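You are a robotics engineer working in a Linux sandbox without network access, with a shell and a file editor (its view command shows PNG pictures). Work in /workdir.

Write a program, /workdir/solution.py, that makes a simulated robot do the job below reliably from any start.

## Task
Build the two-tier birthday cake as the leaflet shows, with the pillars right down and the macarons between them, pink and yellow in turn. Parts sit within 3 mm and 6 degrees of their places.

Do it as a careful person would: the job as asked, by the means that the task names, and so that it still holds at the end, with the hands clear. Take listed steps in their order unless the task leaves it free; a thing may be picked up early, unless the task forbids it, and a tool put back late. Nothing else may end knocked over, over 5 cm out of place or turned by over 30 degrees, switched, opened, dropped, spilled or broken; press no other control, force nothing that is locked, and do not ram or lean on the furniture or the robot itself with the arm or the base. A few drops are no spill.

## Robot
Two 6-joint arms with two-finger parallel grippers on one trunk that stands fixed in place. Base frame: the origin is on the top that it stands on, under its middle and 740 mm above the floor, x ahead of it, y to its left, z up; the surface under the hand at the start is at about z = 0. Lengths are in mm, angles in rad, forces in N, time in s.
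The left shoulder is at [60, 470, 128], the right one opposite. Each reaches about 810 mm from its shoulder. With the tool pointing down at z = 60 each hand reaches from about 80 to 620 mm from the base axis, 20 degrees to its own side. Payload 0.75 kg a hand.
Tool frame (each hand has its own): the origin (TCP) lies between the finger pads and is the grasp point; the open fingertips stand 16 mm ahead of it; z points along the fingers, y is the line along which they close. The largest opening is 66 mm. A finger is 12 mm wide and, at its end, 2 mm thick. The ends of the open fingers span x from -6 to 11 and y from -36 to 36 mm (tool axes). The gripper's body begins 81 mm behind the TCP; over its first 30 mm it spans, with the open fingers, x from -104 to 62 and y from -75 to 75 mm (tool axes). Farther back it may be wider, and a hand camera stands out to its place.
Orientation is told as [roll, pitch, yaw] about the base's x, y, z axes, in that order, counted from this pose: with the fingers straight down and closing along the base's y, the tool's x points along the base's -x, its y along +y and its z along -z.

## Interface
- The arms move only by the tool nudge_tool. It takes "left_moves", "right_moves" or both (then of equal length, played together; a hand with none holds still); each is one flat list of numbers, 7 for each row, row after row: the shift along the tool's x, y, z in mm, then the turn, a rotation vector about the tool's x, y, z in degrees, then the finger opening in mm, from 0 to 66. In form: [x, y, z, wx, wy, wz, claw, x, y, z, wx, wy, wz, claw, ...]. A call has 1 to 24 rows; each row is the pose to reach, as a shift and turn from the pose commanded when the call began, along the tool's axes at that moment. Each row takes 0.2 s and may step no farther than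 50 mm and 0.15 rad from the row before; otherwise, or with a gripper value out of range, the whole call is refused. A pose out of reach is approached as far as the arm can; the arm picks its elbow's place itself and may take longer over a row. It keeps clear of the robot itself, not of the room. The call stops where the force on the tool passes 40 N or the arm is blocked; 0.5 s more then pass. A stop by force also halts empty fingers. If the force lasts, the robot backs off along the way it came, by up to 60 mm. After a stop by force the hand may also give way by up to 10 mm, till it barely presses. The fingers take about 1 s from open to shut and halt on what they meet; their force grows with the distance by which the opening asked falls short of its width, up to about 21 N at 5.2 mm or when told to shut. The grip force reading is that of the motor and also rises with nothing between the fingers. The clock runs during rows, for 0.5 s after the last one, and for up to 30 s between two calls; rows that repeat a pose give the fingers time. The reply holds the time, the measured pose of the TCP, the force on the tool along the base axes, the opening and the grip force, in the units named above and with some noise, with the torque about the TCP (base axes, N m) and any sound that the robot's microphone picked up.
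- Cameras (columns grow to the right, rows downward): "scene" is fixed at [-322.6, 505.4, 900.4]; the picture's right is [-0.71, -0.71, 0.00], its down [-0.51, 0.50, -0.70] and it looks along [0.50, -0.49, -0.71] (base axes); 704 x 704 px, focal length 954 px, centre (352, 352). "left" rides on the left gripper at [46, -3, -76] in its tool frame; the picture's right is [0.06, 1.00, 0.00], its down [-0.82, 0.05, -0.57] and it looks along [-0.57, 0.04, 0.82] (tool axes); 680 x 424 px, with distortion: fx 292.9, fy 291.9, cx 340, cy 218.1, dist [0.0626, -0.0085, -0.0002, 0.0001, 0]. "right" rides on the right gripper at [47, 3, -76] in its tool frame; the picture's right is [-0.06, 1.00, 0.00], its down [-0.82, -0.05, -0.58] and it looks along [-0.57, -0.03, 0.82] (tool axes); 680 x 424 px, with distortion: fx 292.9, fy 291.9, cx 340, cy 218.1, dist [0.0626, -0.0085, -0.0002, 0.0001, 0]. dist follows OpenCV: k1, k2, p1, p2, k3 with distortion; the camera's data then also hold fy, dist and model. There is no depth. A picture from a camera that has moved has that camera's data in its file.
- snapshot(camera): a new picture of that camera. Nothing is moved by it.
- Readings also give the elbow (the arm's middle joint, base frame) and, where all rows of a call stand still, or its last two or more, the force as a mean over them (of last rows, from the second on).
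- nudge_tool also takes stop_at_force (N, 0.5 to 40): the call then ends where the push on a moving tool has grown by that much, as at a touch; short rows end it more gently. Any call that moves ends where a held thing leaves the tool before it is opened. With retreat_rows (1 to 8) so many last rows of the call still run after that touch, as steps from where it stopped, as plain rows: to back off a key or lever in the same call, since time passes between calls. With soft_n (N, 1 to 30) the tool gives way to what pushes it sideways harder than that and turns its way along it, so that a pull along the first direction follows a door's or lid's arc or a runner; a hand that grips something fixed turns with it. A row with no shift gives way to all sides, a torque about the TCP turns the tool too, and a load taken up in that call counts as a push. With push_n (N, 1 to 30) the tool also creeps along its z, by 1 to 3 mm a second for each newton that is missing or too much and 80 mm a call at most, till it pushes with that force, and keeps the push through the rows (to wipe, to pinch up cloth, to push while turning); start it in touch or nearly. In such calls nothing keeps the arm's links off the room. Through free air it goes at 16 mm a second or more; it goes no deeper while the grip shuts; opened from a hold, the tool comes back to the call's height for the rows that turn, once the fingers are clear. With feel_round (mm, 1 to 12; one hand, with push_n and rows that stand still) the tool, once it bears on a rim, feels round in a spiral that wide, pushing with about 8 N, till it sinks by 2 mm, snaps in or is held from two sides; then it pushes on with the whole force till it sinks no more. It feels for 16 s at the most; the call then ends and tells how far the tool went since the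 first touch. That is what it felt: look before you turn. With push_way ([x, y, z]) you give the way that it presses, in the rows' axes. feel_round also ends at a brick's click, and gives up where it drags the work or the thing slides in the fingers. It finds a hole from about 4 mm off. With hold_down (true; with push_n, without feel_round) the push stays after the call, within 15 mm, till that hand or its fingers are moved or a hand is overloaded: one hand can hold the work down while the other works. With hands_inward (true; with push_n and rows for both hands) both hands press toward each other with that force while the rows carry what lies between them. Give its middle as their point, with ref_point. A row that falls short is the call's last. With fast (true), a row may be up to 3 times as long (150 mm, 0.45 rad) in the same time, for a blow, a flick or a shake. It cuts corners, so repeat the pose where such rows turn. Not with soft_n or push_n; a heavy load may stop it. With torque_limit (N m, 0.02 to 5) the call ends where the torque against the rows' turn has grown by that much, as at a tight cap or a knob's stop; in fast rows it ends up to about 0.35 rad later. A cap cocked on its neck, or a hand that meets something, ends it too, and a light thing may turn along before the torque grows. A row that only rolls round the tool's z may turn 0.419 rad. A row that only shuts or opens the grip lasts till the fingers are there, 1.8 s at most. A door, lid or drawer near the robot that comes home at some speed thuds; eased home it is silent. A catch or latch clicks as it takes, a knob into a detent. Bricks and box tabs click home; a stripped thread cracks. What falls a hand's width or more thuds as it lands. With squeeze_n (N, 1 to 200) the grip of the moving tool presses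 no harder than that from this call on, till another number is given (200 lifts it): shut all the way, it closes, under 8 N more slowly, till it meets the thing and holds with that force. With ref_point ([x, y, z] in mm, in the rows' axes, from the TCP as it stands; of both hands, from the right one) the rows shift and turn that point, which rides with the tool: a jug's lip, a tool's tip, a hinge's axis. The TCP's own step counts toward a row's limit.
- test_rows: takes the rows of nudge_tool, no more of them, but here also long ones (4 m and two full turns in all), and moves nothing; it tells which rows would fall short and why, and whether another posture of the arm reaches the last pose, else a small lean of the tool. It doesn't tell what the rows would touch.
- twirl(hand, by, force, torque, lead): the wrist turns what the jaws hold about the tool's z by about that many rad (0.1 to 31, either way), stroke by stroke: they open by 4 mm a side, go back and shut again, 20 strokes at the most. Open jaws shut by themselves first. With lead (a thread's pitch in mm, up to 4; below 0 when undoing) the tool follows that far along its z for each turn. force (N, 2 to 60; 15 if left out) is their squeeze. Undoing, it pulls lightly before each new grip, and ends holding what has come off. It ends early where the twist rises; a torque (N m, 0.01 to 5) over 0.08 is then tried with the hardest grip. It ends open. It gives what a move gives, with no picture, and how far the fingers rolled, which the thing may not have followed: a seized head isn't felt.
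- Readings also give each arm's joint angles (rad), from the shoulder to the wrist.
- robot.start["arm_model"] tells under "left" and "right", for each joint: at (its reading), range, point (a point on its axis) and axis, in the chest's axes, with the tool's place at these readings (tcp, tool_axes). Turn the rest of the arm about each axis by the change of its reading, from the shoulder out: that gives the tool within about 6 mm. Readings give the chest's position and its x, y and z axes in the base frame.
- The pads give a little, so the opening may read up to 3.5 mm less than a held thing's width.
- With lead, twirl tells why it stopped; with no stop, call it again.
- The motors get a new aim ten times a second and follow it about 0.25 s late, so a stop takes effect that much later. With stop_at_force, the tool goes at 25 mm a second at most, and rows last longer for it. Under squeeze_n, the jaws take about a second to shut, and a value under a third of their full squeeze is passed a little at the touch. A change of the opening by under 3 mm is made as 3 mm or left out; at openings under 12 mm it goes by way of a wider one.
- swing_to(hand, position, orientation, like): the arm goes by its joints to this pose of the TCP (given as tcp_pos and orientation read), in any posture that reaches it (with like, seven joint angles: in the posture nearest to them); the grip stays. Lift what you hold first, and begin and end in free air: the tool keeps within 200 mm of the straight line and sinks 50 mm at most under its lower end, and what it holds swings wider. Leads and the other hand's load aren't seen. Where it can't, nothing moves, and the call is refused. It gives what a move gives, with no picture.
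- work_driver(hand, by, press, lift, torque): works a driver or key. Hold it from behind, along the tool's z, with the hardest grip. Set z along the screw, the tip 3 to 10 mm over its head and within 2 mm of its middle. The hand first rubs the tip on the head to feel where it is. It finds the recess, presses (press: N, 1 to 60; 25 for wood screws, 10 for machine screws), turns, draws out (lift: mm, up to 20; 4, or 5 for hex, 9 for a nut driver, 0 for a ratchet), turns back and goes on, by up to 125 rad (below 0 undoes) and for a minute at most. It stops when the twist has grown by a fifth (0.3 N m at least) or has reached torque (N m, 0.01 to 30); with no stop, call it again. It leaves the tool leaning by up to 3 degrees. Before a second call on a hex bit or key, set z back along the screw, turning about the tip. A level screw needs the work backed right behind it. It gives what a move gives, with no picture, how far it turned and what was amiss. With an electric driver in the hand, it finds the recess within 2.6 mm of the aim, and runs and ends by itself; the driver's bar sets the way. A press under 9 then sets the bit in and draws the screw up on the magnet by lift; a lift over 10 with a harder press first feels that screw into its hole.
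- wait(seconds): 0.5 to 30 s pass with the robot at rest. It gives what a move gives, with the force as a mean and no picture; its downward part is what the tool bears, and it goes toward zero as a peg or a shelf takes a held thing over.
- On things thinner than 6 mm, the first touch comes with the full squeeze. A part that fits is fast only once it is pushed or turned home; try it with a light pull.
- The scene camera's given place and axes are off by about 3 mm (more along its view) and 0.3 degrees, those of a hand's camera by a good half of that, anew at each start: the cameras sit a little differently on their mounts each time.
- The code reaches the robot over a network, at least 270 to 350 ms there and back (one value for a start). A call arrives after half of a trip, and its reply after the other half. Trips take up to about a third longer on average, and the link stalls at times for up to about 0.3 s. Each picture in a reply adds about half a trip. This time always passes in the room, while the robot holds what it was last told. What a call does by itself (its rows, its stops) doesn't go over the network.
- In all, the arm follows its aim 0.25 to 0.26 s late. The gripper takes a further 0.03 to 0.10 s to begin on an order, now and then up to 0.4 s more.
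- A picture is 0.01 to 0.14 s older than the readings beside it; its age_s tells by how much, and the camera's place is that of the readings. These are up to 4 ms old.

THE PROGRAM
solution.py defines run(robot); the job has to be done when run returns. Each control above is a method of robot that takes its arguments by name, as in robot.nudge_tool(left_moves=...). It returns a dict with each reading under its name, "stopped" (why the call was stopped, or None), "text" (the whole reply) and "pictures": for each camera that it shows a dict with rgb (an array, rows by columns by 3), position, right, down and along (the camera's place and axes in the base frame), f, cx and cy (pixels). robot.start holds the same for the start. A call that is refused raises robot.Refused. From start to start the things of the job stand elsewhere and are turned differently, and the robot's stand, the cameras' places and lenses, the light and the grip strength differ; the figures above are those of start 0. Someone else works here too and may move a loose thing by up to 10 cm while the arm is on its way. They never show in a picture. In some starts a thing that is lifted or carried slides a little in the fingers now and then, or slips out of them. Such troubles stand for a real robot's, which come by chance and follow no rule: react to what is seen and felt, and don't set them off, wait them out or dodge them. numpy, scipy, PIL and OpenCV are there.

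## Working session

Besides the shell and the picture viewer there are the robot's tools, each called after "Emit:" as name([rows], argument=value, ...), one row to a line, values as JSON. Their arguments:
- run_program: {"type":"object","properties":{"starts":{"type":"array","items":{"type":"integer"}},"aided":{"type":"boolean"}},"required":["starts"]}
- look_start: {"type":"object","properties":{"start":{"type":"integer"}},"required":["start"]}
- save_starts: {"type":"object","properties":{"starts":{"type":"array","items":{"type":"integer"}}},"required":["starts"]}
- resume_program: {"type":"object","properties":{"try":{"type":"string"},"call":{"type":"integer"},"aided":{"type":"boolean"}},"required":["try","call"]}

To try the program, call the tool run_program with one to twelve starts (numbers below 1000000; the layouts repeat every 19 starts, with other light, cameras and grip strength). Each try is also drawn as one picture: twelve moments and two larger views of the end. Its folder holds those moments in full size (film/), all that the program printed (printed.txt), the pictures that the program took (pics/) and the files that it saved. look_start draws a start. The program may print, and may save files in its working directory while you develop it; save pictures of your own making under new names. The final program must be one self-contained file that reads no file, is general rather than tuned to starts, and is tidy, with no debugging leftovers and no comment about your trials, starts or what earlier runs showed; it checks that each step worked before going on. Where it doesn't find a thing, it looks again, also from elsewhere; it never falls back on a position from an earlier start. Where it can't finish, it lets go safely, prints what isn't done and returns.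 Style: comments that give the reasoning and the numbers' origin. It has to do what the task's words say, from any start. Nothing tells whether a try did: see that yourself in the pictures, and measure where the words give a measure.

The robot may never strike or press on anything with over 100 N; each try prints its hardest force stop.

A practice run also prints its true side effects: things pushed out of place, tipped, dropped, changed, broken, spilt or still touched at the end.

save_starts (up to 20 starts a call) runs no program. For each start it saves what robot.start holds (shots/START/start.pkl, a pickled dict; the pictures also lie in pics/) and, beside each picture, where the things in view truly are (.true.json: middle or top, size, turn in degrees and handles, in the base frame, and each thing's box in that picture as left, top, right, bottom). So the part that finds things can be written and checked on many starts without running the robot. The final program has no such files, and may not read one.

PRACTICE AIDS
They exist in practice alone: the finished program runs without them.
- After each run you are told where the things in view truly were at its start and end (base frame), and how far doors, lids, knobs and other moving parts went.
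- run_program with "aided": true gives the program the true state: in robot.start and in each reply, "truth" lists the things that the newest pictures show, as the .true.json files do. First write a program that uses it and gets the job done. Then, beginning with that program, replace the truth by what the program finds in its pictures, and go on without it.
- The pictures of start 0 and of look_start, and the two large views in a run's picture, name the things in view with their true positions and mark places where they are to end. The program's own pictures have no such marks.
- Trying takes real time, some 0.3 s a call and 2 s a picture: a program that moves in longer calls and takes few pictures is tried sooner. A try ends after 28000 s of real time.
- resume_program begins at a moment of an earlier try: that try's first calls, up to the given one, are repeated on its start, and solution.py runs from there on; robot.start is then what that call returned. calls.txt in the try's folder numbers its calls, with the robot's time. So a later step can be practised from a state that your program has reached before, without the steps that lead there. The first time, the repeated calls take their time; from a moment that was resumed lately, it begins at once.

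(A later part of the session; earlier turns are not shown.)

```bash
cd /workdir; cat src/50_moves.py src/55_grips.py
```

```text
# ------------------------------------------------------------------------------------------------
# Getting about and looking, among the things that are known
# ------------------------------------------------------------------------------------------------

TRAVEL_GAP = 22.0         # fast moves cut corners by up to a centimetre
SIGHT_PIXEL = (340, 125)  # a spot of a hand's picture that the open fingers leave a wide field around


class Trouble(Exception):
    """A step did not work out; the message says how."""


def aimed(arm, target, distance, yaw, lean, pixel=SIGHT_PIXEL):
    """The tool's pose from which its camera has the target at this distance and pixel."""
    axes = tool_axes(yaw, lean)
    ray = unit([(pixel[0] - 340) / 292, (pixel[1] - 218) / 292, 1])
    return pose(target - axes @ apply(arm.camera, ray * distance), axes)


def backed(tool, way):
    return tool @ pose([0, 0, -way])


def coarse(balls):
    """Fewer and larger balls that still hold a hand's fingers."""
    fine = balls[:, 3] < 2
    return np.vstack([balls[fine][::7] + [0, 0, 0, 5], balls[~fine]])


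class Scene(Body):
    """The arms among the things."""

    def __init__(self, robot):
        super().__init__(robot)
        self.things = [Thing(ROBOT, np.eye(4))]

    def room(self, without=(), balls=None):
        """What stands about; what a hand holds counts as part of that arm."""
        return Room([thing for thing in self.things if thing not in without and thing.holder not in self.arms], balls)

    def balls(self, arm, angles=None):
        load = moved(arm.held.local, thing_balls(arm.held.shape)) if arm.held else None
        return arm_balls(arm, arm.angles if angles is None else angles, max(arm.gap, arm.opening), load)

    def rest_posture(self, arm):
        """High on the arm's own side, out of the other's way."""
        side = np.sign(arm.shoulder[1])
        return arm.posture(pose([215, side * 350, 290], tool_axes(-side * 0.6, 0.15)))

    def way_out(self, arm, angles, room):
        """Postures along the straight line that leads best from a tight spot into the open."""
        tool, first = arm.truly(angles)[0], room.gap(self.balls(arm, angles))
        found = (first + 1, [angles])
        for direction in (UP, unit(UP - tool[:3, 2]), -tool[:3, 2]):
            way, gap = [angles], first
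            while min(first, 6) - 1.5 < gap < TRAVEL_GAP + 3 and len(way) < 10:
                goal = shifted(tool, direction * 15 * len(way))
                if arm.posture(goal) is None:
                    break
                way = way + [arm.solve(goal, way[-1])]
                gap = room.gap(self.balls(arm, way[-1]))
                found = best([found, (min(gap, TRAVEL_GAP + 3) - 0.1 * len(way), way)])
        return found[1]

    def route(self, arm, goal, room):
        """Legs that lead to the goal clear of the room: slowly out, across, and slowly in.

        The way across is straight in the joints, or has the shoulder raised.
        """
        leaving, arriving = self.way_out(arm, arm.angles, room), self.way_out(arm, goal, room)[::-1]
        start, end = leaving[-1], arriving[0]
        gaps = [room.gap(self.balls(arm, angles)) for angles in (start, end)]
        raises = sorted(itertools.product((0, 0.15, 0.3, 0.55), repeat=2), key=sum)
        for detour, (first, last) in itertools.product(([], [self.rest_posture(arm)]), raises):
            way = [start, start - np.eye(6)[1] * first, *detour, end - np.eye(6)[1] * last, end]
            postures = arm.paced(way, 16.0)
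            # Near both ends the way cannot be freer than the ends themselves are.
            steps = np.arange(len(postures))
            needs = np.minimum(TRAVEL_GAP, np.minimum(gaps[0] + steps, gaps[1] + steps[::-1])) - 2.5
            if all(room.gap(self.balls(arm, postures[k])) >= needs[k] for k in np.argsort(steps % 4, kind="stable")):
                return [leg for leg in ((leaving, 15.0), (way, 40.0), (arriving, 12.0)) if len(leg[0]) > 1]
        return None

    def travel(self, arm, goal):
        """Takes an arm to a pose or a posture, sending the other one to rest if that is in the way."""
        arm.bias = np.zeros(6)
        if goal.ndim == 2:
            seed = arm.posture(goal)
            goal = arm.solve(goal, arm.angles if seed is None else seed)
        other = self.other(arm)
        room = self.room(balls=coarse(self.balls(other)))
        legs = self.route(arm, goal, room) if room.gap(self.balls(arm, goal)) > min(self.room().gap(self.balls(arm, goal)) - 1, 12) else None
        if legs is None and np.abs(other.angles - self.rest_posture(other)).max() > 0.1:
            aside = self.route(other, self.rest_posture(other), self.room(balls=coarse(self.balls(arm))))
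            if aside:
                self.follow(other, aside)
                legs = self.route(arm, goal, self.room(balls=coarse(self.balls(other))))
        if legs is None:
            raise Trouble(f"the {arm.side} arm has no free way")
        if not self.follow(arm, legs) or length(arm.tool[:3, 3] - arm.truly(goal)[0][:3, 3]) > 25:
            self.anchor(arm)
            raise Trouble(f"the {arm.side} arm was held up on its way")

    def rest(self, arm):
        if np.abs(arm.angles - self.rest_posture(arm)).max() > 0.1:
            self.travel(arm, self.rest_posture(arm))

    def post(self, arm, targets, liking, distances=(190, 240, 300), busy=None):
        """The posture that sees the targets and is liked best by `liking(line of sight)`.

        `busy` is balls that the other arm will take up meanwhile.
        """
        targets = np.atleast_2d(targets)
        choices = []
        for distance, yaw, lean in itertools.product(distances, np.radians(range(-180, 180, 15)), (0, 0.2, 0.4, 0.6, 0.8)):
            tool = aimed(arm, targets[0], distance, yaw, lean)
            angles = arm.posture(tool)
            if angles is not None:
                eye = apply(tool, arm.camera[:3, 3])
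                effort = 0.15 * np.abs(angles - arm.angles).max() + 0.004 * distance + 0.2 * abs(angles[3])
                choices.append((effort - liking(unit(targets[0] - eye)), angles, eye))
        room = self.room(balls=None if busy is None else coarse(busy))
        for _, angles, eye in sorted(choices, key=lambda choice: choice[0]):
            if room.gap(self.balls(arm, angles)) > TRAVEL_GAP + 6 and room.in_sight(eye, targets).all():
                sight = np.linspace(targets[0], eye, 30)[1:]
                if busy is None or (cdist(sight, busy[:, :3]) - busy[:, 3]).min() > 0:
                    return angles
        return None

    def measure(self, views, things, reaches=(12, 7, 4, 2)):
        """Fits the things to fresh views. The arms keep what these tell about themselves."""
        tally = fit(views, things, reaches, room=Room(self.things))
        for view in views:
            view.arm.bias = view.error.value.copy()
        return tally


# ------------------------------------------------------------------------------------------------
# Choosing how to hold a part. A grip is the tool's pose in the part's frame.
# ------------------------------------------------------------------------------------------------

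HOVER = 14.0          # a part stays this far over its seat's rim while its pose is measured
STAND_OFF = 45.0      # the fingers come in, and go out, along their own line for this way
LOOK_OFF = 100.0      # from this far back they pass over anything that may have been put there
PLAY = 10.0           # how much wider than a part the fingers open next to other things
RIM_IN_HAND = np.array([PAD[0], 0, -2.4])      # 19 mm deep: the upper finger ends 4.6 mm from the cake
OFF_THE_PLATE = 26.0
ENOUGH_GAP = 10.0     # more clearance than this earns a grip nothing more


def pinch(point, axes):
    return pose(point - axes @ PAD, axes)


def rod_grips(shape):
    """Where the fingers meet nothing but the stretch of the rod that they hold."""
    room = Room([Thing(shape, pose(1000 * UP))])
    grips = [pinch(UP * height, tool_axes(np.radians(spin), np.radians(lean)))
             for height in shape.holds for spin in ((0, 90) if shape is STAR else (0,))
             for lean in (-60, -45, 0, 15, 30, 45, 58, 75, 90)]
    return [grip for grip in grips if room.gap(moved(shifted(grip, 1000 * UP), hand_balls(shape.width + 4))) > 1.2]


def lowest_finger(tool):
    return apply(tool, finger_corners(FINGER_ROOM[:1], 20, 1))[:, 2].min()


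def macaron_grips():
    """The fingers' ends at the lower shell, 5 mm up, so that they stay off the cake."""
    grips = [pinch(UP * 12, tool_axes(0, np.radians(lean))) for lean in (-20, 0, 15, 30, 42)]
    return [backed(grip, (5 - lowest_finger(grip)) / -grip[2, 2]) for grip in grips]


def plate_grips():
    """From the side, between two sockets: one finger under the plate, the other on its rim.

    The tier is soft. Pinching the upright rim would bear its weight on a lever of a few mm and crush
    it; this way the lever is the depth of the grip, and the fingers press with about 7 N.
    """
    grips = []
    for way, roll in itertools.product(np.radians((0, -15, 15)), (1, -1)):
        ahead = heading(way)
        axes = np.transpose([roll * np.cross(UP, ahead), roll * UP, ahead])
        grips.append(pose(UP * RIM_TOP / 2 - ahead * (PLATE_RADIUS - RIM / 2) - axes @ RIM_IN_HAND, axes))
    return grips


def lifting(level):
    """The tool's poses that take the plate off its ring, for the level pose that would hold it there.

    Held level, the hand's rail would be in the work top. So it starts dipped, and comes level as it
    rises; the rim rolls 3 mm deeper into the fingers meanwhile.
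    """
    rim, across = apply(level, RIM_IN_HAND), np.cross(UP, level[:3, 2])
    tools = []
    for rise, dip in ((0, 20), (6, 17), (12, 13), (18, 9), (26, 5), (36, 0), (50, 0)):
        axes = turn(across * np.radians(dip)) @ level[:3, :3]
        tools.append(pose(rim + UP * rise - axes @ (RIM_IN_HAND + [0, 0, 3]), axes))
    return tools


def level_way(start, goal):
    """Corners that lead up, across and down."""
    height = max(start[2, 3], goal[2, 3]) + 12
    return [shifted(tool, UP * (height - tool[2, 3])) for tool in (start, goal)] + [goal]


def grips_of(shape):
    return rod_grips(shape) if shape in RODS else plate_grips() if shape is TIER else macaron_grips()


def open_for(shape):
    """The opening with which the fingers come in."""
    return shape.width + (12 if shape is TIER else 18)


def spun(shape, frame):
    """The frames in which the part is the same as in this one."""
    return [frame @ pose(axes=about_z(spin)) for spin in np.radians(range(0, 360, shape.spin))]


def nearest(frames, frame):
    return max(frames, key=lambda other: np.trace(other[:3, :3].T @ frame[:3, :3]))


def is_lying(frame):
    return frame[2, 2] < 0.5


def firmness(shape, grip):
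    """A part is steered best when it is held low, and seen by the hand's camera at a small lean."""
    lean = np.arctan2(-grip[2, 0], -grip[2, 2])
    if shape in RODS:
        return -1.5 * abs(lean - 0.5) - 0.02 * (apply(grip, PAD)[2] - shape.spike)
    return -2 * abs(lean - 0.1)


def ease(arm, room, stations):
    """How well an arm fits at (tool pose, opening) stations: their least clearance, less its strain."""
    postures = []
    for tool, _ in stations:
        postures.append(arm.posture(tool))
        if postures[-1] is None or np.abs(postures[-1] - postures[-2:][0]).max() > 1.0:
            return -np.inf
    gap = ENOUGH_GAP
    for angles, (_, opening) in zip(postures, stations):
        gap = min(gap, room.gap(arm_balls(arm, angles, opening)))
        if gap < 1.0:
            return -np.inf
    # Small moves come out coarse near the straight wrist, and with the wrist rolled far round.
    first = postures[0]
    return gap - 6 * max(0.0, 0.7 - min(angles[4] for angles in postures)) - 0.5 * abs(first[3]) - 0.2 * abs(first[5])


def off_the_top(tool):
    """The tool's pose, drawn back where the fingers would go into the work top."""
    return backed(tool, max(0.0, 0.5 - lowest_finger(tool)) / max(-tool[2, 2], 0.3))


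def raised(tool):
    """Fingers that are meant to come near to what a part lies on are judged higher up."""
    return shifted(tool, 7 * UP)


def best_pick(arm, room, thing, grip):
    """The ease and the tool's pose of the best way round to take a part with this grip."""
    shape, choices = thing.shape, []
    for frame in spun(shape, thing.frame()):
        tool, wide = off_the_top(frame @ grip), open_for(shape)
        stations = [(backed(tool, STAND_OFF), wide), (backed(tool, LOOK_OFF), wide)]
        if is_lying(frame) and shape in RODS:
            if abs(tool[2, 1]) < 0.13 and tool[2, 2] < -0.6:
                choices.append((ease(arm, room, [(raised(tool), wide)] + stations) + 4 * tool[2, 2] ** 2 - 4, tool))
        else:
            stations = [(tool if shape.spike else raised(tool), wide), (shifted(tool, UP * (shape.spike + 20)), shape.width)] + stations
            choices.append((ease(arm, room, stations), tool))
    return best(choices)


def best_setting(arm, room, shape, seat, grip):
    """The ease and the part's pose of the best way round to set it down with this grip."""
    choices = []
    for frame in spun(shape, seat):
        tool, rise, wide = frame @ grip, shape.spike + HOVER, shape.width + PLAY
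        stations = [(tool if shape.spike else raised(tool), wide), (shifted(tool, UP * rise), shape.width + 2),
                    (backed(tool, STAND_OFF), wide), (shifted(tool, UP * (rise + 7) / 2), shape.width + 2)]
        choices.append((ease(arm, room, stations), frame))
    return best(choices)


def best_carrying(arm, room, frame, seat):
    """The ease and the grip with which an arm best takes the tier from this pose to its seat."""
    choices = []
    for grip in plate_grips():
        for start in spun(TIER, frame):
            lift, end = lifting(start @ grip), nearest(spun(TIER, seat), start) @ grip
            high, over, _ = level_way(lift[-1], shifted(end, UP * (TIER.spike + HOVER)))
            tools = [backed(lift[0], LOOK_OFF), lift[0], lift[-1], *(between(high, over, k / 4) for k in range(5)),
                     end, backed(end, OFF_THE_PLATE)]
            score = ease(arm, room, [(tool, open_for(TIER)) for tool in tools]) - 4 * abs(grip[1, 2])
            choices.append((score, inverse(frame) @ start @ grip))
    return best(choices)


def hands_apart(shape, giving, taking):
    """The least clearance between two hands that hold the same rod, each opening in its turn."""
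    gaps = []
    for giver, taker in ((shape.width, open_for(shape)), (shape.width + PLAY, shape.width)):
        one, other = moved(giving, hand_balls(giver)), moved(taking, hand_balls(taker))
        gaps.append((cdist(one[:, :3], other[:, :3]) - one[:, 3:] - other[:, 3]).min())
    return min(gaps)


def best_meeting(giver, taker, room, shape, giving, taking):
    """Where in the air two arms can both hold a rod: the ease, and the poses of both tools."""
    found = NONE
    for grip in (frame @ taking for frame in spun(shape, np.eye(4))[::1 if shape is STAR else 3]):
        apart = hands_apart(shape, giving, grip) if giving[:3, 2] @ grip[:3, 2] < 0.35 else 0
        if apart < 3:
            continue
        # Both hands lean alike, each toward its own shoulder.
        across = unit(grip[:3, 2] - giving[:3, 2]) * np.sign(giver.shoulder[1])
        up = -unit(grip[:3, 2] + giving[:3, 2] - 1e-3 * UP)
        level = pose(apply(giving, PAD), squared_up(np.transpose([np.cross(across, up), across, up])))
        for x, z, tip in itertools.product((170, 230, 290), (230, 290, 350), (-0.6, 0, 0.6)):
            frame = pose([x, 0, z], turn([0, tip, 0])) @ inverse(level)
            first, second = frame @ giving, frame @ grip
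            score = min(apart, 8) - 8 - z / 200 + ease(giver, room, [(first, 30), (backed(first, STAND_OFF), 30)])
            if score > found[0]:
                score += ease(taker, room, [(second, 30), (backed(second, LOOK_OFF), 30)]) - ENOUGH_GAP
                score += min(room.gap(moved(frame, thing_balls(shape))) - 35, 0)
                found = best([found, (score, (first, second))])
    return found
```

```bash
cd /workdir; cat src/70_skills.py
```

```text
# ------------------------------------------------------------------------------------------------
# Handling
# ------------------------------------------------------------------------------------------------

IN_HAND = np.r_[2.5, 0.6, 2.5, 0.02, 0.06, 0.02]       # in the tool's axes: the pads centre a thing in y
WIDE_VIEW = (290, 340, 400)      # from this far a camera has all of a cake in its picture
NEAR_VIEW = (150, 190, 240, 300)
BORNE_OUT = 0.5         # with less of its outline found, a thing is not where it was thought to be
GENTLE, FIRM = 4.0, 200.0     # N of squeeze: cake and macarons dent from 7 N on; 200 is no limit
CARRIED_SQUASH = 0.19   # the tier is this much lower while it hangs in the fingers, and springs back


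def on_top(thing, shift, spin=0.0):
    """Doubts where a thing stands, but not how high or how upright."""
    return thing.doubt([shift, shift, 0, 0, 0, spin])


def in_hand(thing, scale=1.0):
    """Doubts how a thing sits in the fingers: it slides on the pads and turns about them."""
    droop = np.r_[0, 0, 0, 0.05, 0, 0] * (thing.shape is TIER)
    return thing.doubt(IN_HAND * scale + droop, thing.holder.tool[:3, :3], apply(inverse(thing.local), PAD))


def mismatch(frame, seat):
    """How far a pose is from its seat: sideways and upward in mm, and its tilt in degrees."""
    offset = inverse(seat) @ frame
    return length(offset[:2, 3]), offset[2, 3], np.degrees(np.arccos(min(offset[2, 2], 1)))


class Handler(Scene):
    def learn_fingers(self, arm):
        """The fingers' ends are in each picture; they tell how the camera sits against them."""
        view = self.look(arm)
        view.blocked[:] = 0
        ends = Shape("fingers", [("black", finger_corners(FINGER, arm.gap, side)) for side in (-1, 1)], [])
        fingers = Thing(ends, arm.tool, arm).doubt([0.3, 0.05, 0.3, 0, 0, 0], arm.tool[:3, :3])
        return agreement(fit([view], [fingers], (10, 6, 3, 2), [arm.calibration]), fingers)

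    def calibrate(self):
        """Each arm views the large cake with its wrist turned this way and that."""
        views = []
        for arm in self.arms:
            self.learn_fingers(arm)
            toward = bearing(self.cake.place - arm.shoulder)
            for swing, tilt in ((0, 0.8), (-1.2, 0.6), (1.2, 0.6), (0, 0.3), (0.6, 0.5), (-0.6, 1.0)):
                wanted = heading(toward + swing) * np.sin(tilt) - UP * np.cos(tilt)
                angles = self.post(arm, self.cake.place + UP * (CAKE_TOP + 5), lambda sight: 12 * sight @ wanted, (230, 280))
                if angles is not None:
                    self.travel(arm, angles)
                    views.append(self.look(arm))
        on_top(self.cake, 10, 0.1)
        return views, fit(views, [self.cake], (24, 12, 8, 5, 3, 2), [arm.calibration for arm in self.arms])

    # Planning

    def choose_pick(self, things, seat):
        """The part, the arm and the tool's pose that serve best to fill a seat."""
        shape = things[0].shape
        grips = sorted(grips_of(shape), key=lambda grip: -firmness(shape, grip))
        room, rooms = self.room(things), {thing: self.room([thing]) for thing in things}
        settings, found = [], NONE
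        near, far = sorted(self.arms, key=lambda arm: length(arm.shoulder - things[0].place))
        for (arm, detour), grip in itertools.product(((near, 0), (far, 2)), grips):
            merit = firmness(shape, grip) - detour
            if found[0] < ENOUGH_GAP - 1.5 + merit:
                setting = best_setting(arm, room, shape, seat, grip)[0]
                settings.append((setting + merit, arm, grip))
                for thing in things if setting + merit > found[0] else ():
                    picking, tool = best_pick(arm, rooms[thing], thing, grip)
                    found = best([found, (min(setting, picking) + merit, (thing, arm, tool))])
        if found[0] < -2 and shape in RODS:
            # No hand can both take and set it, so one has to pass it to the other.
            for setting, taker, taking in sorted(settings, key=lambda choice: -choice[0])[:5]:
                giver = self.other(taker)
                for giving, thing in itertools.product(grips, things):
                    if setting - 4 > found[0] and abs((apply(giving, PAD) - apply(taking, PAD))[2]) > 13:
                        picking, tool = best_pick(giver, rooms[thing], thing, giving)
                        if picking - 4 > found[0]:
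                            meeting = best_meeting(giver, taker, room, shape, giving, taking)[0]
                            found = best([found, (min(setting, picking, meeting) - 4, (thing, giver, tool))])
        if found is NONE:
            raise Trouble(f"neither hand can bring a {shape.name} to its place")
        return found[1]

    # Taking and letting go

    def close_in(self, arm, thing, grip, ways, doubt, eyes=()):
        """Brings the open fingers around a part, with a look at it from each of these ways back."""
        for way in ways:
            self.move(arm, backed(off_the_top(thing.frame() @ grip), way))
            if agreement(self.measure([self.look(eye) for eye in eyes or [arm]], [doubt(thing)]), thing) < BORNE_OUT:
                raise Trouble(f"the {thing.shape.name} is not where it was")
        tool = off_the_top(thing.frame() @ grip)
        self.move(arm, tool, step=8.0)
        self.settle(arm, tool, PAD, sideways=1.2, upright=1.5, tries=2)

    def shut_on(self, arm, thing):
        shape = thing.shape
        self.grip(arm, 0, FIRM if shape in RODS else GENTLE + 1 if shape is TIER else GENTLE)
        # The pads give by up to 3.5 mm, and the fingers stand wider behind their ends.
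        if not shape.width - 6.5 < arm.read_gap < shape.width + 3:
            self.grip(arm, open_for(shape))
            raise Trouble(f"the fingers did not get the {shape.name}")
        thing.put(thing.frame(), arm)
        arm.held = thing

    def let_go(self, arm, holder=None):
        """Opens the fingers and draws them back; the part stays with its new holder."""
        thing, arm.held = arm.held, None
        if thing.holder is arm:
            thing.put(thing.frame(), holder)
        self.grip(arm, thing.shape.width + PLAY)
        self.move(arm, backed(arm.tool, OFF_THE_PLATE if thing.shape is TIER else STAND_OFF), step=12.0)

    def pick(self, arm, thing, tool):
        shape, grip = thing.shape, inverse(thing.frame()) @ tool
        arm.opening = open_for(shape)
        self.travel(arm, backed(tool, LOOK_OFF))
        spin = 0.03 if is_lying(thing.frame()) else 0.0
        self.close_in(arm, thing, grip, (LOOK_OFF, STAND_OFF, 14.0), lambda part: on_top(part, 3.0, spin))
        sunk = shape.spike if thing.holder else 0.0
        self.shut_on(arm, thing)
        if not self.move(arm, shifted(arm.tool, UP * (min(sunk, 35) + 25)), step=10.0):
            raise Trouble(f"the {shape.name} did not come up")
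        self.check_hold(arm)

    def pick_tier(self, seat):
        tier = self.tier
        room = self.room([tier])
        choices = [(best_carrying(arm, room, tier.frame(), seat), arm) for arm in self.arms]
        (score, grip), arm = max(choices, key=lambda choice: choice[0][0] - 0.005 * length(choice[1].shoulder - tier.place))
        if grip is None:
            raise Trouble("neither hand can bring the top tier to its place")
        dbg('PICK tier',arm.side,score,np.degrees(bearing(grip[:3,2])),grip[2,1],'call', self.robot.n, self.robot.t)
        lift = lifting(tier.frame() @ grip)
        dipped = inverse(tier.frame()) @ lift[0]
        eyes = [arm] + self.watch(arm, [backed(lift[0], LOOK_OFF), lift[0], lift[-1]], tier.place + UP * 52, WIDE_VIEW)
        arm.opening = open_for(TIER)
        self.travel(arm, backed(lift[0], 70))
        self.close_in(arm, tier, dipped, (70, 30), lambda part: on_top(part, 3.0, 0.03), eyes)
        self.shut_on(arm, tier)
        if not self.move(arm, *lifting(tier.frame() @ grip)[1:], step=6.0):
            raise Trouble("the top tier did not come up")
        tier.put(arm.tool @ inverse(grip), arm, CARRIED_SQUASH)
        self.check_hold(arm, eyes)
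        dbg('   held', tier.error.value[:3], np.degrees(tier.error.value[3:6]), tier.error.value[6], 'gap', arm.read_gap, self.robot.near(tier))
        return arm

    def check_hold(self, arm, eyes=()):
        thing = arm.held
        if agreement(self.measure([self.look(eye) for eye in eyes or [arm]], [in_hand(thing)]), thing) < 0.7 * BORNE_OUT:
            raise Trouble(f"the {thing.shape.name} is not in the fingers as it was")

    def hand_over(self, giver, seat):
        thing, taker = giver.held, self.other(giver)
        shape, room, found = thing.shape, self.room(), NONE
        settings = [(best_setting(taker, room, shape, seat, grip)[0] + firmness(shape, grip), grip) for grip in grips_of(shape)]
        for setting, grip in sorted(settings, key=lambda choice: -choice[0]):
            if setting > found[0]:
                meeting, tools = best_meeting(giver, taker, room, shape, inverse(thing.local), grip)
                found = best([found, (min(setting, meeting), tools)])
        if found is NONE:
            raise Trouble(f"the hands cannot pass the {shape.name}")
        giving, taking = found[1]
        grip = inverse(giving @ thing.local) @ taking
        self.travel(giver, giving)
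        taker.opening = open_for(shape)
        self.travel(taker, backed(thing.frame() @ grip, LOOK_OFF))
        for way in (LOOK_OFF, STAND_OFF, 16.0):
            self.move(taker, backed(thing.frame() @ grip, way))
            self.check_hold(giver, self.arms)
        self.close_in(taker, thing, grip, (), None)
        self.shut_on(taker, thing)
        self.let_go(giver)
        self.check_hold(taker)
        self.rest(giver)
        return taker

    # Setting down

    def watch(self, arm, tools, targets, distances):
        """Posts the other hand's camera where it sees the targets from across this hand's own view.

        This hand will go through these poses meanwhile. Returns the helper in a list, if there is one.
        """
        helper, targets = self.other(arm), np.atleast_2d(targets)
        postures = [angles for angles in map(arm.posture, tools) if angles is not None]
        busy = np.vstack([arm_balls(arm, angles, open_for(arm.held.shape) if arm.held else 30) for angles in postures])
        own = heading(bearing(targets[0] - apply(tools[-1], arm.camera[:3, 3])))
        angles = self.post(helper, targets, lambda sight: 2 * abs(np.cross(sight, own)[2]) - 2 * abs(sight[2] + 0.6),
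                           distances, busy)
        if angles is None:
            return []
        helper.opening = WIDE_OPEN
        self.travel(helper, angles)
        return [helper]

    def set_down(self, arm, base, seat):
        """Puts the held part into its seat, which is a pose in the frame of the base."""
        thing = arm.held
        shape = thing.shape
        if shape is TIER:
            frame = nearest(spun(shape, base.frame() @ seat), thing.frame())
        else:
            frame = best_setting(arm, self.room(), shape, base.frame() @ seat, inverse(thing.local))[1]
        seat = inverse(base.frame()) @ frame

        def tool_at(rise):
            return shifted(base.frame() @ seat, UP * rise) @ inverse(thing.local)

        if shape is TIER:
            self.carry_level(arm, tool_at(shape.spike + HOVER))
        else:
            self.travel(arm, tool_at(shape.spike + HOVER))
        rim = apply(frame, UP * shape.spike)
        if shape in RODS:
            targets = [rim + UP * 5, rim + UP * (HOVER + 5)]
        else:
            targets = rim + np.vstack([[0, 0, 0], ring(18, 0, 6)]) + UP * (0 if shape is TIER else 25)
        eyes = [arm] + self.watch(arm, [tool_at(shape.spike + HOVER), tool_at(0)], targets,
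                                  WIDE_VIEW if shape is TIER else NEAR_VIEW)
        marks = [other for other in self.things if other.holder is base and other.shape in RODS]
        for attempt in range(6):
            tally = self.measure([self.look(eye) for eye in eyes], [on_top(base, 2.0, 0.01), in_hand(thing), *marks])
            if min(agreement(tally, thing) / 0.7, agreement(tally, base)) < BORNE_OUT:
                raise Trouble(f"the {shape.name} or its place is not as it was")
            sideways, rise, tilt = mismatch(thing.frame(), base.frame() @ seat)
            dbg('   aim', attempt, np.round([sideways, rise - shape.spike, tilt], 2), 'agree %.2f %.2f' % (agreement(tally, thing), agreement(tally, base)), 'slip', thing.error.value[:3], np.degrees(thing.error.value[3:6]), [e.bias[:3] for e in eyes], self.robot.near(thing))
            if attempt and sideways < 0.9 + 0.15 * attempt and tilt < 2.0:
                break
            self.move(arm, tool_at(shape.spike + 4), step=6.0)
            self.settle(arm, tool_at(shape.spike + 4), thing.local[:3, 3], tries=3)
        else:
            raise Trouble(f"the {shape.name} could not be aimed at its place")
        self.lower(arm, tool_at)
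        self.let_go(arm, base)
        thing.put(base.frame() @ seat, base)
        base.pieces = [piece for piece in base.pieces
                       if piece[0] != "sponge" or length((piece[1].mean(axis=0) - seat[:3, 3])[:2]) > 5 or shape is TIER]
        self.check_seat(eyes, thing, seat)

    def lower(self, arm, tool_at):
        shape = arm.held.shape
        for rise in ([shape.spike - 3] if shape.spike else []) + [0.5]:
            before = arm.force
            self.move(arm, tool_at(rise), step=4.0)
            dbg('   lowered', rise, arm.tool[:3, 3] - tool_at(rise)[:3, 3], arm.force - before, self.robot.near(arm.held))

    def check_seat(self, eyes, thing, seat):
        base = thing.holder
        thing.doubt([2, 2, 2, 0.03, 0.03, 0.03 * (thing.shape.spin > 15)])
        tally = self.measure([self.look(eye) for eye in eyes], [on_top(base, 1.0, 0.01), thing])
        dbg('   seated', np.round(mismatch(thing.local, seat), 2), 'agree %.2f %.2f' % (agreement(tally, thing), agreement(tally, base)), thing.local[:3, 3], self.robot.near(thing))

    def carry_level(self, arm, goal):
        """Up, across and down along straight lines, so that the load stays level."""
        self.rest(self.other(arm))
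        if not self.move(arm, *level_way(arm.tool, goal), step=12.0):
            raise Trouble(f"the {arm.side} arm was held up on its way")

    def fill(self, things, base, seat):
        """Brings one of these like parts to a seat, and returns it."""
        if things[0].shape is TIER:
            return self.set_down(self.pick_tier(base.frame() @ seat), base, seat)
        thing, arm, tool = self.choose_pick(things, base.frame() @ seat)
        g = inverse(thing.frame()) @ tool
        dbg('PICK', thing.shape.name, arm.side, apply(g, PAD), 'lean %.0f' % np.degrees(np.arctan2(-g[2, 0], -g[2, 2])), 'call', self.robot.n, self.robot.t)
        self.pick(arm, thing, tool)
        dbg('   held', thing.error.value[:3], np.degrees(thing.error.value[3:6]), 'gap', arm.read_gap, self.robot.near(thing))
        if best_setting(arm, self.room(), thing.shape, base.frame() @ seat, inverse(thing.local)) is NONE:
            arm = self.hand_over(arm, base.frame() @ seat)
        self.set_down(arm, base, seat)
        return thing
```

```bash
cd /workdir; cat build.sh dev/h.py dev/w.py dev/t2.py dev/e11.py dev/e6.py dev/e7.py dev/show.sh dev/fits.py dev/sub.py
```

```text
#!/bin/sh
# build.sh            -> solution.py from src
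# build.sh dev/x.py   -> src modules 0-7 + dev harness + experiment
cd /workdir
if [ -z "$1" ]; then cat src/*.py > solution.py; else cat src/[0-7]*.py dev/h.py "$@" > solution.py; fi
python3 -c "import ast;ast.parse(open('/workdir/solution.py').read())" && wc -l solution.py
# ---- dev harness ----
import pickle, time, traceback
np.set_printoptions(suppress=True,linewidth=220,precision=2)
def dbg(*a):
    with open('dbg.txt','a') as f: print(*a,file=f)
class Spy:
    """wraps robot: keeps all replies and truth"""
    def __init__(s,r): s.r=r; s.start=r.start; s.Refused=r.Refused; s.truth={}; s.log=[]; s.t=0; s.note(r.start); s.n=0
    def note(s,o):
        names={t['name'] for t in o.get('truth',[])}
        for n in names: s.truth[n]=[t for t in o['truth'] if t['name']==n]
        s.t=o.get('time_s',s.t)
    def near(s,thing):
        nm={'pillar':'white cake pillar','candle':'red candle','star':'gold star topper','top tier':'small white cake'}.get(thing.shape.name,thing.shape.name)
        T=s.truth.get(nm)
        if not T: return ''
        c=apply(thing.frame(),[0,0,getattr(thing.shape,'long',38 if nm[0]=='s' else 21)/2]); t=min(T,key=lambda t:length(np.array(t['centre'])-c))
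        return 'TRUE %s tilt %s yaw %s est-true %s'%(t['centre'],t['tilt'],t['yaw'],np.round(c-t['centre'],1))
    def __getattr__(s,n):
        f=getattr(s.r,n)
        def g(**k):
            o=f(**k); s.note(o); s.n+=1; s.last=o; return o
        return g
def eye(arm,target,dist,yaw,lean,pixel=(340,130)):
    ax=tool_axes(yaw,lean); cam=arm.camera
    ray=cam[:3,:3]@unit([(pixel[0]-340)/292,(pixel[1]-218)/292,1])
    return pose(np.array(target)-ax@(cam[:3,3]+ray*dist),ax)
def rep(B,arm,goal,tag):
    T=arm.tool
    dbg('%-10s %s t%.1f miss'%(tag,arm.side[0],B.robot.t),T[:3,3]-goal[:3,3],np.degrees(turn_of(T[:3,:3]@goal[:3,:3].T)),'dq',(arm.angles-arm.solve(goal,arm.angles))*1e3,'q',arm.angles,'F',arm.force,'gap',arm.gap)
def table_gain(view):
    px=view.raw[:130].reshape(-1,3).astype(float)
    return px
def dump(obj,name):
    class P(pickle.Pickler):
        def persistent_id(s,o):
            if isinstance(o,type) and globals().get(o.__name__) is o and o.__module__==Unknown.__module__: return o.__name__
            if isinstance(o,Spy): return 'None'
            if type(o).__name__=='Robot': return 'None'
    with open(name,'wb') as f: P(f).dump(obj)
def load(name):
    class U(pickle.Unpickler):
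        def persistent_load(s,n): return globals().get(n)
    with open(name,'rb') as f: return U(f).load()

LOG=[]
_fit=fit
def fit(views,things,*a,**k):
    ta=_fit(views,things,*a,**k)
    try:
        ims=[]
        for v in views:
            im=np.clip(v.rgb,0,255).astype(np.uint8)[...,::-1].copy(); im=cv2.resize(im,None,fx=1.5,fy=1.5,interpolation=cv2.INTER_CUBIC)
            for t in things:
                fr=t.drawn(views); pts,nr,num=outline(v,t.pieces,fr)
                if len(pts) and k.get('room'): ok=k['room'].in_sight(v.camera[:3,3],apply(fr,pts),t); pts,nr,num=pts[ok],nr[ok],num[ok]
                if not len(pts): continue
                px=v.project(apply(fr,pts)); e,g=seek_edges(v,px,nr,np.array([t.pieces[n][0] for n in num]),2)
                for p,q,ok in zip(px,e,g): cv2.circle(im,tuple(int(u) for u in np.round((p+.5)*1.5-.5)),1,(0,255,0) if ok and np.linalg.norm(p-q)<1.3 else (0,0,255),-1)
            cs,_=cv2.findContours(cv2.resize(v.blocked,im.shape[1::-1],interpolation=cv2.INTER_NEAREST),cv2.RETR_LIST,cv2.CHAIN_APPROX_SIMPLE); cv2.drawContours(im,cs,-1,(255,255,0),1)
            ims.append(im)
        if len(views)<=3 and SAVE_FITS:
            LOG.append(0); cv2.imwrite('fit%03d.jpg'%len(LOG),np.hstack(ims),[1,85]); dbg('      fit%03d'%len(LOG),' '.join('%s %.2f'%(t.shape.name,agreement(ta,t)) for t in things))
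    except Exception: dbg(traceback.format_exc())
    return ta
SAVE_FITS=True
# ---- dev: world from truth, calibration
def from_truth(S,T):
    fr=lambda t,z=0,per=2*np.pi: pose([*t['centre'][:2],z],about_z(wrap(np.radians(t['yaw']),per)))
    S.cake=Thing(CAKE,fr(T['large blue cake'][0],0,np.pi/2))
    S.tier=Thing(TIER,fr(T['small white cake'][0],50,np.pi/2)); S.riser=Thing(RISER,fr(T['small white cake'][0]))
    S.pillars=[Thing(PILLAR,fr(t,4)) for t in T['white cake pillar']]; S.candles=[Thing(CANDLE,fr(t,4)) for t in T['red candle']]
    S.blocks=[Thing(sh,pose([*np.mean([r.place for r in rods],0)[:2],0],rods[0].rough[:3,:3])) for sh,rods in((PILLAR_BLOCK,S.pillars),(CANDLE_BLOCK,S.candles))]
    for b,rods in zip(S.blocks,(S.pillars,S.candles)):
        for r in rods: r.put(r.frame(),b)
    S.macarons=[Thing(MACARONS[c],fr(t)) for c in MACARONS for t in T.get(c+' macaron',[])]
    S.things+=[S.cake,S.tier,S.riser,*S.pillars,*S.candles,*S.blocks,*S.macarons,Thing(LEAFLET,pose([S.cake.place[0]+185,0,0]))]
    if 'gold star topper' in T:
        t=T['gold star topper'][0]; A=about_z(np.radians(t['yaw']))@turn([np.radians(92),0,0]); S.star=Thing(STAR,pose(np.array(t['centre'])-A[:,2]*58,A)); S.things.append(S.star)
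def steps(S):
    hs=sorted(PILLAR_HOLES,key=lambda h:-length(apply(S.cake.frame(),h)-S.left.shoulder))
    out=[(S.pillars,S.cake,pose(h-UP*58)) for h in hs]
    for k in sorted(range(4),key=lambda k:-length(apply(S.cake.frame(),heading(k*np.pi/2)*72)-S.right.shoulder)):
        out.append(([m for m in S.macarons if m.shape is MACARONS[('yellow','pink')[k%2]]],S.cake,pose(heading(k*np.pi/2)*72+UP*70)))
    out.append(([S.tier],S.cake,pose(UP*122)))
    out.append(([S.star],S.tier,pose(STAR_HOLE-UP*22,about_z(np.pi/2))))
    out+=[(S.candles,S.tier,pose(CANDLE_HOLES[k]-UP*22)) for k in (0,3,1,2)]
    return out
def go(R,S,first,last):
    for n,(things,base,seat) in list(enumerate(steps(S)))[first:last]:
        dump(S,'st%02d.pkl'%n); dbg('=== STEP',n,'call',R.n,'t',R.t,'real %.0f'%(time.time()-T0))
        if base is S.tier and not getattr(S,'turned',0):
            S.turned=1; f=min(spun(TIER,S.tier.frame()),key=lambda f:-f[0,0]); S.tier.put(f,S.cake)
        S.fill([t for t in things if t.holder is not base],base,seat)
    dump(S,'st%02d.pkl'%last); dbg('=== END',last,'call',R.n,'t',R.t,'real %.0f'%(time.time()-T0))
def resume(R,path):
    S=load(path); S.robot=R
    shapes={s.name:s for s in [*globals().values(),*MACARONS.values()] if isinstance(s,Shape)}
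    for t in S.things:
        t.shape=shapes[t.shape.name]; t.pieces=t.shape.pieces
        if len(t.error.value)==6: t.rough=t.local; t.error=Unknown(np.zeros(7),SURE)
    for t in S.things:
        if t.shape in RODS and t.holder in (S.cake,S.tier):
            b=t.holder; b.pieces=[p for p in b.pieces if p[0]!='sponge' or length((p[1].mean(0)-t.local[:3,3])[:2])>5]
    return S
T0=time.time()
def gains(S):
    g=np.array([(x,y,0) for x in range(0,460,12) for y in range(-450,451,12)],float); room=S.room()
    for a in S.arms:
        S.rest(a); v=S.look(a); px=v.project(g); ok=v.shows(px)&room.in_sight(v.camera[:3,3],g+UP)
        a.gain=128/np.median(v.sample(px[ok],v.raw.astype(np.float32)),axis=0); dbg('table',a.side,128/a.gain,ok.sum())
def begin(R):
    S=Handler(R); from_truth(S,R.truth)
    for a in S.arms: S.anchor(a)
    gains(S); vs,ta=S.calibrate(); dbg('cake',S.cake.place,R.truth['large blue cake'][0]['centre'],agreement(ta,S.cake))
    S.shift=np.r_[(S.cake.place-R.truth['large blue cake'][0]['centre'])[:2],0]
    return S
def trials(R,S,args):
    arm=S.right; tier=S.tier; eyes=[arm,S.left]
    def zs(tag):
        gf=R.last.get('right_gripper_force'); st=R.last.get('stopped'); out=[]; v=S.look(S.left); T=R.truth['small white cake'][0]
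        A=turn(np.cross(UP,ahead)*np.radians(T['tilt']))@about_z(wrap(np.radians(T['yaw']),np.pi/2)); F=pose(np.array(T['centre'])+S.shift-A[:,2]*19,A)
        for s0 in (0.02,0.1,0.18,0.26,.34):
            t=Thing(TIER,F); t.put(F,None,s0); t.doubt([2,2,2,.03,.03,.03]); v.error=Unknown(S.left.bias,VIEW_SPREAD*.3)
            out.append((agreement(_fit([v],[t],(8,5,3,2)),t),t))
        a,t=max(out,key=lambda o:o[0]); tip=apply(inverse(t.frame())@arm.tool,[3.6,0,16.6]); tilt=np.arcsin(t.frame()[:3,2]@ahead)
        dbg('%-8s'%tag,'t',R.t,'gap',arm.read_gap,'gf',gf,'squash %.3f (%.2f)'%(t.error.value[6],a),'tip r %.1f z %.1f'%(length(tip[:2]),tip[2]),'dip %.1f'%np.degrees(np.arcsin(-arm.tool[2,2])),T['centre'],'tilt %.1f'%np.degrees(tilt),'Fz',arm.force[2],(st or '')[:60])
        return t
    def tool(F,rise,dip,depth,mid):
        dip=np.radians(dip); h=ahead; z=h*np.cos(dip)-UP*np.sin(dip); y=roll*(h*np.sin(dip)+UP*np.cos(dip)); ax=np.transpose([np.cross(y,z),y,z])
        return pose(F[:3,3]-h*70.25+UP*(mid+rise)-ax@[PAD[0],0,16.6-depth],ax)
    for roll,depth,mid,op,sq,stages,staged,hold in args:
        dbg('---',roll,depth,mid,op,sq,staged)
        F=tier.frame(); ahead=max((F[:3,:3]@heading(k*np.pi/2) for k in range(4)),key=lambda h:h[1]+.3*h[0])
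        first=tool(F,*stages[0],depth,mid); dipped=inverse(F)@first
        S.watch(arm,[backed(first,70),first,shifted(first,UP*50)],tier.place+UP*60,(260,300,340,400))
        arm.opening=op; S.travel(arm,backed(first,70))
        S.close_in(arm,tier,dipped,(70,30),lambda p:on_top(p,5,.05),eyes); F=tier.frame(); zs('at')
        S.grip(arm,0,sq); zs('shut'); tools=[tool(F,*st,depth,mid) for st in stages]
        if staged:
            for st,T in zip(stages[1:],tools[1:]): S.move(arm,T,step=6); t=zs('up%d'%st[0])
        else:
            for k in range(3):
                ok=S.move(arm,*[T for T in tools[1:] if T[2,3]>arm.tool[2,3]+1 or T is tools[-1]],step=6); t=zs('up')
                if ok: break
        S.take(R.wait(seconds=hold)); t=zs('wait')
        off=np.r_[(F[:3,3]-t.place)[:2],0]
        if t.place[2]<58: dbg('not lifted'); return
        for k in range(3):
            if S.move(arm,*[shifted(T,off) for T in tools[-2::-1] if T[2,3]<arm.tool[2,3]-1 or T is tools[0]],step=6): break
        zs('down'); S.grip(arm,op); S.move(arm,backed(arm.tool,70),step=8); t=zs('off')
        tier.put(pose([*t.place[:2],50],about_z(bearing(t.frame()[:3,0]))))
        if t.error.value[6]>.04 or t.frame()[2,2]<.998: return
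def run(robot):
    R=Spy(robot)
    try:
        S=begin(R); S.things=[t for t in S.things if t not in S.macarons]; dump(S,'cal.pkl'); dbg('CAL call',R.n)
        A=((0,20),(6,17),(12,13),(18,9),(26,5),(40,0))
        trials(R,S,[(1,16,7.75,28,5,A,0,15),(1,16,7.75,28,5,A,1,15)])
    except Exception: dbg(traceback.format_exc()[-900:])
def run(robot):
    R=Spy(robot); S=Handler(R)
    L,Rt=S.left,S.right; from_truth(S,R.truth)
    L.gain=128/np.array([135,125,101.]); Rt.gain=128/np.array([150,142,121.])
    for a in S.arms: S.anchor(a)
    vs,ta=S.calibrate(); dbg('cake',S.cake.place,agreement(ta,S.cake))
    try: go(R,S,0,14)
    except Exception: dbg(traceback.format_exc()); dump(S,'fail.pkl')
def run(robot):
    R=Spy(robot); src,first,last,R.n=open('/workdir/dev/resume.txt').read().split(); R.n=int(R.n); S=resume(R,'/workdir/runs/%s/st%02d.pkl'%(src,int(first)))
    try: go(R,S,int(first),int(last))
    except Exception: dbg(traceback.format_exc()[-600:]); dump(S,'fail.pkl')
#!/bin/sh
sed 's/\[array.*)\] TRUE/TRUE/; s/np.float64//g' /workdir/runs/$1*/dbg.txt | cut -c1-${2:-230} | grep -v "${3:-^      fit}"
import sys,glob,cv2,numpy as np
# fits.py RUN cols scale n1 n2 ...
d=glob.glob('/workdir/runs/%s*'%sys.argv[1])[0]; cols=int(sys.argv[2]); sc=float(sys.argv[3]); ims=[]
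for n in sys.argv[4:]:
    im=cv2.imread(d+'/fit%03d.jpg'%int(n))
    for k in range(im.shape[1]//1020):
        p=cv2.resize(im[:,k*1020:(k+1)*1020],None,fx=sc,fy=sc,interpolation=cv2.INTER_AREA); cv2.putText(p,n,(5,20),0,.7,(0,255,255),2); ims.append(p)
H,W=ims[0].shape[:2]; rows=-(-len(ims)//cols); M=np.zeros((H*rows,W*cols,3),np.uint8)
for k,i in enumerate(ims): M[k//cols*H:k//cols*H+H,k%cols*W:k%cols*W+W]=i
cv2.imwrite('/workdir/v/a.jpg',M,[1,90])
def sub(p,a,b,n=1):
    p='/workdir/'+p; s=open(p).read(); assert s.count(a)>=1,(p,a); open(p,'w').write(s.replace(a,b) if n==0 else s.replace(a,b,n))
def cut(p,a,b,new):
    """replace from the start of a up to (not including) b; b=None means to the end"""
    p='/workdir/'+p; s=open(p).read(); i=s.index(a); j=len(s) if b is None else s.index(b,i); open(p,'w').write(s[:i]+new+s[j:])
```

Emit:
run_program(starts=[1,7,8,13], aided=true)

```text
start 1: the program ran to its end; ended at 169 s after 83 calls; force stops 0; side effects: none; picture: runs/025_start1/film.png
truly, at the start (base frame, mm): large blue cake middle [299.0, 59.0, 35.0], turned -92.0 degrees; white cake pillar middle [221.0, 380.0, 59.0], turned -100.0 degrees; white cake pillar middle [213.0, 336.0, 59.0], turned -100.0 degrees; white cake pillar middle [205.0, 291.0, 59.0], turned -100.0 degrees; white cake pillar middle [197.0, 247.0, 59.0], turned -100.0 degrees; pink macaron middle [351.0, -106.0, 11.0], turned -82.0 degrees; yellow macaron middle [178.0, -178.0, 11.0], turned -75.0 degrees; pink macaron middle [144.0, -273.0, 11.0], turned -129.0 degrees; yellow macaron middle [207.0, -266.0, 11.0], turned -84.0 degrees; small white cake middle [356.0, -193.0, 69.0], turned -102.0 degrees; red candle middle [337.0, 411.0, 45.0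], turned -69.0 degrees; red candle middle [352.0, 373.0, 45.0], turned -69.0 degrees; red candle middle [380.0, 298.0, 45.0], turned -69.0 degrees; red candle middle [394.0, 261.0, 45.0], turned -69.0 degrees; gold star topper middle [440.0, 256.0, 6.0], turned -166.0 degrees; steel riser ring middle [356.0, -193.0, 25.0], turned -102.0 degrees
truly, at the end (base frame, mm): large blue cake middle [299.0, 59.0, 35.0], turned -92.0 degrees; white cake pillar middle [221.0, 380.0, 59.0], turned -100.0 degrees; white cake pillar middle [213.0, 336.0, 59.0], turned -100.0 degrees; white cake pillar middle [205.0, 291.0, 59.0], turned -100.0 degrees; white cake pillar middle [197.0, 247.0, 59.0], turned -100.0 degrees; pink macaron middle [351.0, -106.0, 11.0], turned -82.0 degrees; yellow macaron middle [178.0, -178.0, 11.0], turned -75.0 degrees; pink macaron middle [144.0, -273.0, 11.0], turned -129.0 degrees; yellow macaron middle [207.0, -266.0, 11.0], turned -84.0 degrees; small white cake middle [356.0, -188.0, 69.0], turned -103.0 degrees; red candle middle [337.0, 411.0, 45.0], turned -69.0 degrees; red candle middle [352.0, 373.0, 45.0], turned -69.0 degrees; red candle middle [380.0, 298.0, 45.0], turned -69.0 degrees; red candle middle [394.0, 261.0, 45.0], turned -69.0 degrees; gold star topper middle [440.0, 256.0, 6.0], turned -166.0 degrees; steel riser ring middle [355.0, -193.0, 25.0], turned -103.0 degrees

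start 7: the program ran to its end; ended at 166 s after 86 calls; force stops 0; side effects: none; picture: runs/025_start7/film.png
truly, at the start (base frame, mm): large blue cake middle [243.0, 63.0, 35.0], turned -94.0 degrees; white cake pillar middle [182.0, 365.0, 59.0], turned -74.0 degrees; white cake pillar middle [194.0, 321.0, 59.0], turned -74.0 degrees; white cake pillar middle [206.0, 278.0, 59.0], turned -74.0 degrees; white cake pillar middle [218.0, 235.0, 59.0], turned -74.0 degrees; pink macaron middle [146.0, -119.0, 11.0], turned -65.0 degrees; yellow macaron middle [210.0, -155.0, 11.0], turned -82.0 degrees; pink macaron middle [260.0, -353.0, 11.0], turned -49.0 degrees; yellow macaron middle [146.0, -215.0, 11.0], turned -157.0 degrees; small white cake middle [329.0, -174.0, 69.0], turned -70.0 degrees; red candle middle [337.0, 417.0, 45.0], turned -95.0 degrees; red candle middle [334.0, 377.0, 45.0], turned -95.0 degrees; red candle middle [327.0, 297.0, 45.0], turned -95.0 degrees; red candle middle [323.0, 257.0, 45.0], turned -95.0 degrees; gold star topper middle [429.0, 378.0, 6.0], turned -177.0 degrees; candle block middle [330.0, 337.0, 13.0], turned -95.0 degrees
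truly, at the end (base frame, mm): large blue cake middle [243.0, 63.0, 35.0], turned -94.0 degrees; white cake pillar middle [182.0, 365.0, 59.0], turned -74.0 degrees; white cake pillar middle [194.0, 321.0, 59.0], turned -74.0 degrees; white cake pillar middle [206.0, 278.0, 59.0], turned -74.0 degrees; white cake pillar middle [218.0, 235.0, 59.0], turned -74.0 degrees; pink macaron middle [146.0, -119.0, 11.0], turned -65.0 degrees; yellow macaron middle [210.0, -155.0, 11.0], turned -82.0 degrees; pink macaron middle [260.0, -353.0, 11.0], turned -49.0 degrees; yellow macaron middle [146.0, -215.0, 11.0], turned -157.0 degrees; small white cake middle [326.0, -176.0, 69.0], turned -69.0 degrees; red candle middle [337.0, 417.0, 45.0], turned -95.0 degrees; red candle middle [334.0, 377.0, 45.0], turned -95.0 degrees; red candle middle [327.0, 297.0, 45.0], turned -95.0 degrees; red candle middle [323.0, 257.0, 45.0], turned -95.0 degrees; gold star topper middle [429.0, 378.0, 6.0], turned -177.0 degrees; steel riser ring middle [330.0, -174.0, 25.0], turned -70.0 degrees

start 8: the program ran to its end; ended at 175 s after 85 calls; force stops 0; side effects: none; picture: runs/025_start8/film.png
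truly, at the start (base frame, mm): large blue cake middle [310.0, 0.0, 35.0], turned -90.0 degrees; white cake pillar middle [169.0, 345.0, 59.0], turned -92.0 degrees; white cake pillar middle [168.0, 300.0, 59.0], turned -92.0 degrees; white cake pillar middle [166.0, 255.0, 59.0], turned -92.0 degrees; white cake pillar middle [164.0, 210.0, 59.0], turned -92.0 degrees; pink macaron middle [122.0, -129.0, 11.0], turned -169.0 degrees; yellow macaron middle [159.0, -238.0, 11.0], turned -95.0 degrees; pink macaron middle [119.0, -348.0, 11.0], turned -79.0 degrees; yellow macaron middle [210.0, -335.0, 11.0], turned -124.0 degrees; small white cake middle [329.0, -261.0, 69.0], turned -113.0 degrees; red candle middle [393.0, 324.0, 45.0], turned -117.0 degrees; red candle middle [375.0, 288.0, 45.0], turned -117.0 degrees; red candle middle [339.0, 217.0, 45.0], turned -117.0 degrees; red candle middle [321.0, 181.0, 45.0], turned -117.0 degrees; gold star topper middle [268.0, 311.0, 6.0], turned 163.0 degrees; candle block middle [357.0, 252.0, 13.0], turned -117.0 degrees
truly, at the end (base frame, mm): large blue cake middle [310.0, 0.0, 35.0], turned -90.0 degrees; white cake pillar middle [166.0, 255.0, 59.0], turned -92.0 degrees; pink macaron middle [122.0, -129.0, 11.0], turned -169.0 degrees; yellow macaron middle [159.0, -238.0, 11.0], turned -95.0 degrees; pink macaron middle [119.0, -348.0, 11.0], turned -79.0 degrees; yellow macaron middle [210.0, -335.0, 11.0], turned -124.0 degrees; small white cake middle [323.0, -255.0, 72.0], turned -115.0 degrees; red candle middle [393.0, 324.0, 45.0], turned -117.0 degrees; red candle middle [375.0, 288.0, 45.0], turned -117.0 degrees; red candle middle [339.0, 217.0, 45.0], turned -117.0 degrees; red candle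 middle [321.0, 181.0, 45.0], turned -117.0 degrees; gold star topper middle [268.0, 311.0, 6.0], turned 163.0 degrees; steel riser ring middle [328.0, -266.0, 25.0], turned -112.0 degrees; lid middle [640.0, -550.0, 93.0], turned -102.0 degrees; honey jar middle [640.0, -550.0, 48.0], turned -102.0 degrees; cake leaflet middle [589.0, 78.0, 133.0], turned -96.0 degrees

start 13: the program ran to its end; ended at 176 s after 86 calls; force stops 0; side effects: none; picture: runs/025_start13/film.png
truly, at the start (base frame, mm): large blue cake middle [318.0, -31.0, 35.0], turned -88.0 degrees; white cake pillar middle [307.0, 279.0, 59.0], turned -90.0 degrees; white cake pillar middle [306.0, 234.0, 59.0], turned -90.0 degrees; white cake pillar middle [306.0, 189.0, 59.0], turned -90.0 degrees; white cake pillar middle [306.0, 144.0, 59.0], turned -90.0 degrees; pink macaron middle [150.0, -185.0, 11.0], turned 150.0 degrees; yellow macaron middle [265.0, -228.0, 11.0], turned -77.0 degrees; pink macaron middle [181.0, -407.0, 11.0], turned -93.0 degrees; yellow macaron middle [171.0, -331.0, 11.0], turned -119.0 degrees; small white cake middle [381.0, -314.0, 69.0], turned -97.0 degrees; red candle middle [495.0, 287.0, 45.0], turned -107.0 degrees; red candle middle [483.0, 249.0, 45.0], turned -107.0 degrees; red candle middle [459.0, 173.0, 45.0], turned -107.0 degrees; red candle middle [448.0, 134.0, 45.0], turned -107.0 degrees; gold star topper middle [127.0, 231.0, 6.0], turned 136.0 degrees; steel riser ring middle [381.0, -314.0, 25.0], turned -97.0 degrees
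truly, at the end (base frame, mm): large blue cake middle [318.0, -31.0, 35.0], turned -88.0 degrees; white cake pillar middle [307.0, 279.0, 59.0], turned -90.0 degrees; white cake pillar middle [306.0, 234.0, 59.0], turned -90.0 degrees; white cake pillar middle [306.0, 189.0, 59.0], turned -90.0 degrees; white cake pillar middle [306.0, 144.0, 59.0], turned -90.0 degrees; pink macaron middle [150.0, -185.0, 11.0], turned 150.0 degrees; pink macaron middle [181.0, -407.0, 11.0], turned -93.0 degrees; yellow macaron middle [171.0, -331.0, 11.0], turned -119.0 degrees; small white cake middle [376.0, -322.0, 69.0], turned -102.0 degrees; red candle middle [495.0, 287.0, 45.0], turned -107.0 degrees; red candle middle [483.0, 249.0, 45.0], turned -107.0 degrees; red candle middle [459.0, 173.0, 45.0], turned -107.0 degrees; red candle middle [448.0, 134.0, 45.0], turned -107.0 degrees; gold star topper middle [127.0, 231.0, 6.0], turned 136.0 degrees; steel riser ring middle [380.0, -323.0, 25.0], turned -96.0 degrees; lid middle [690.0, -600.0, 93.0], turned -102.0 degrees
```

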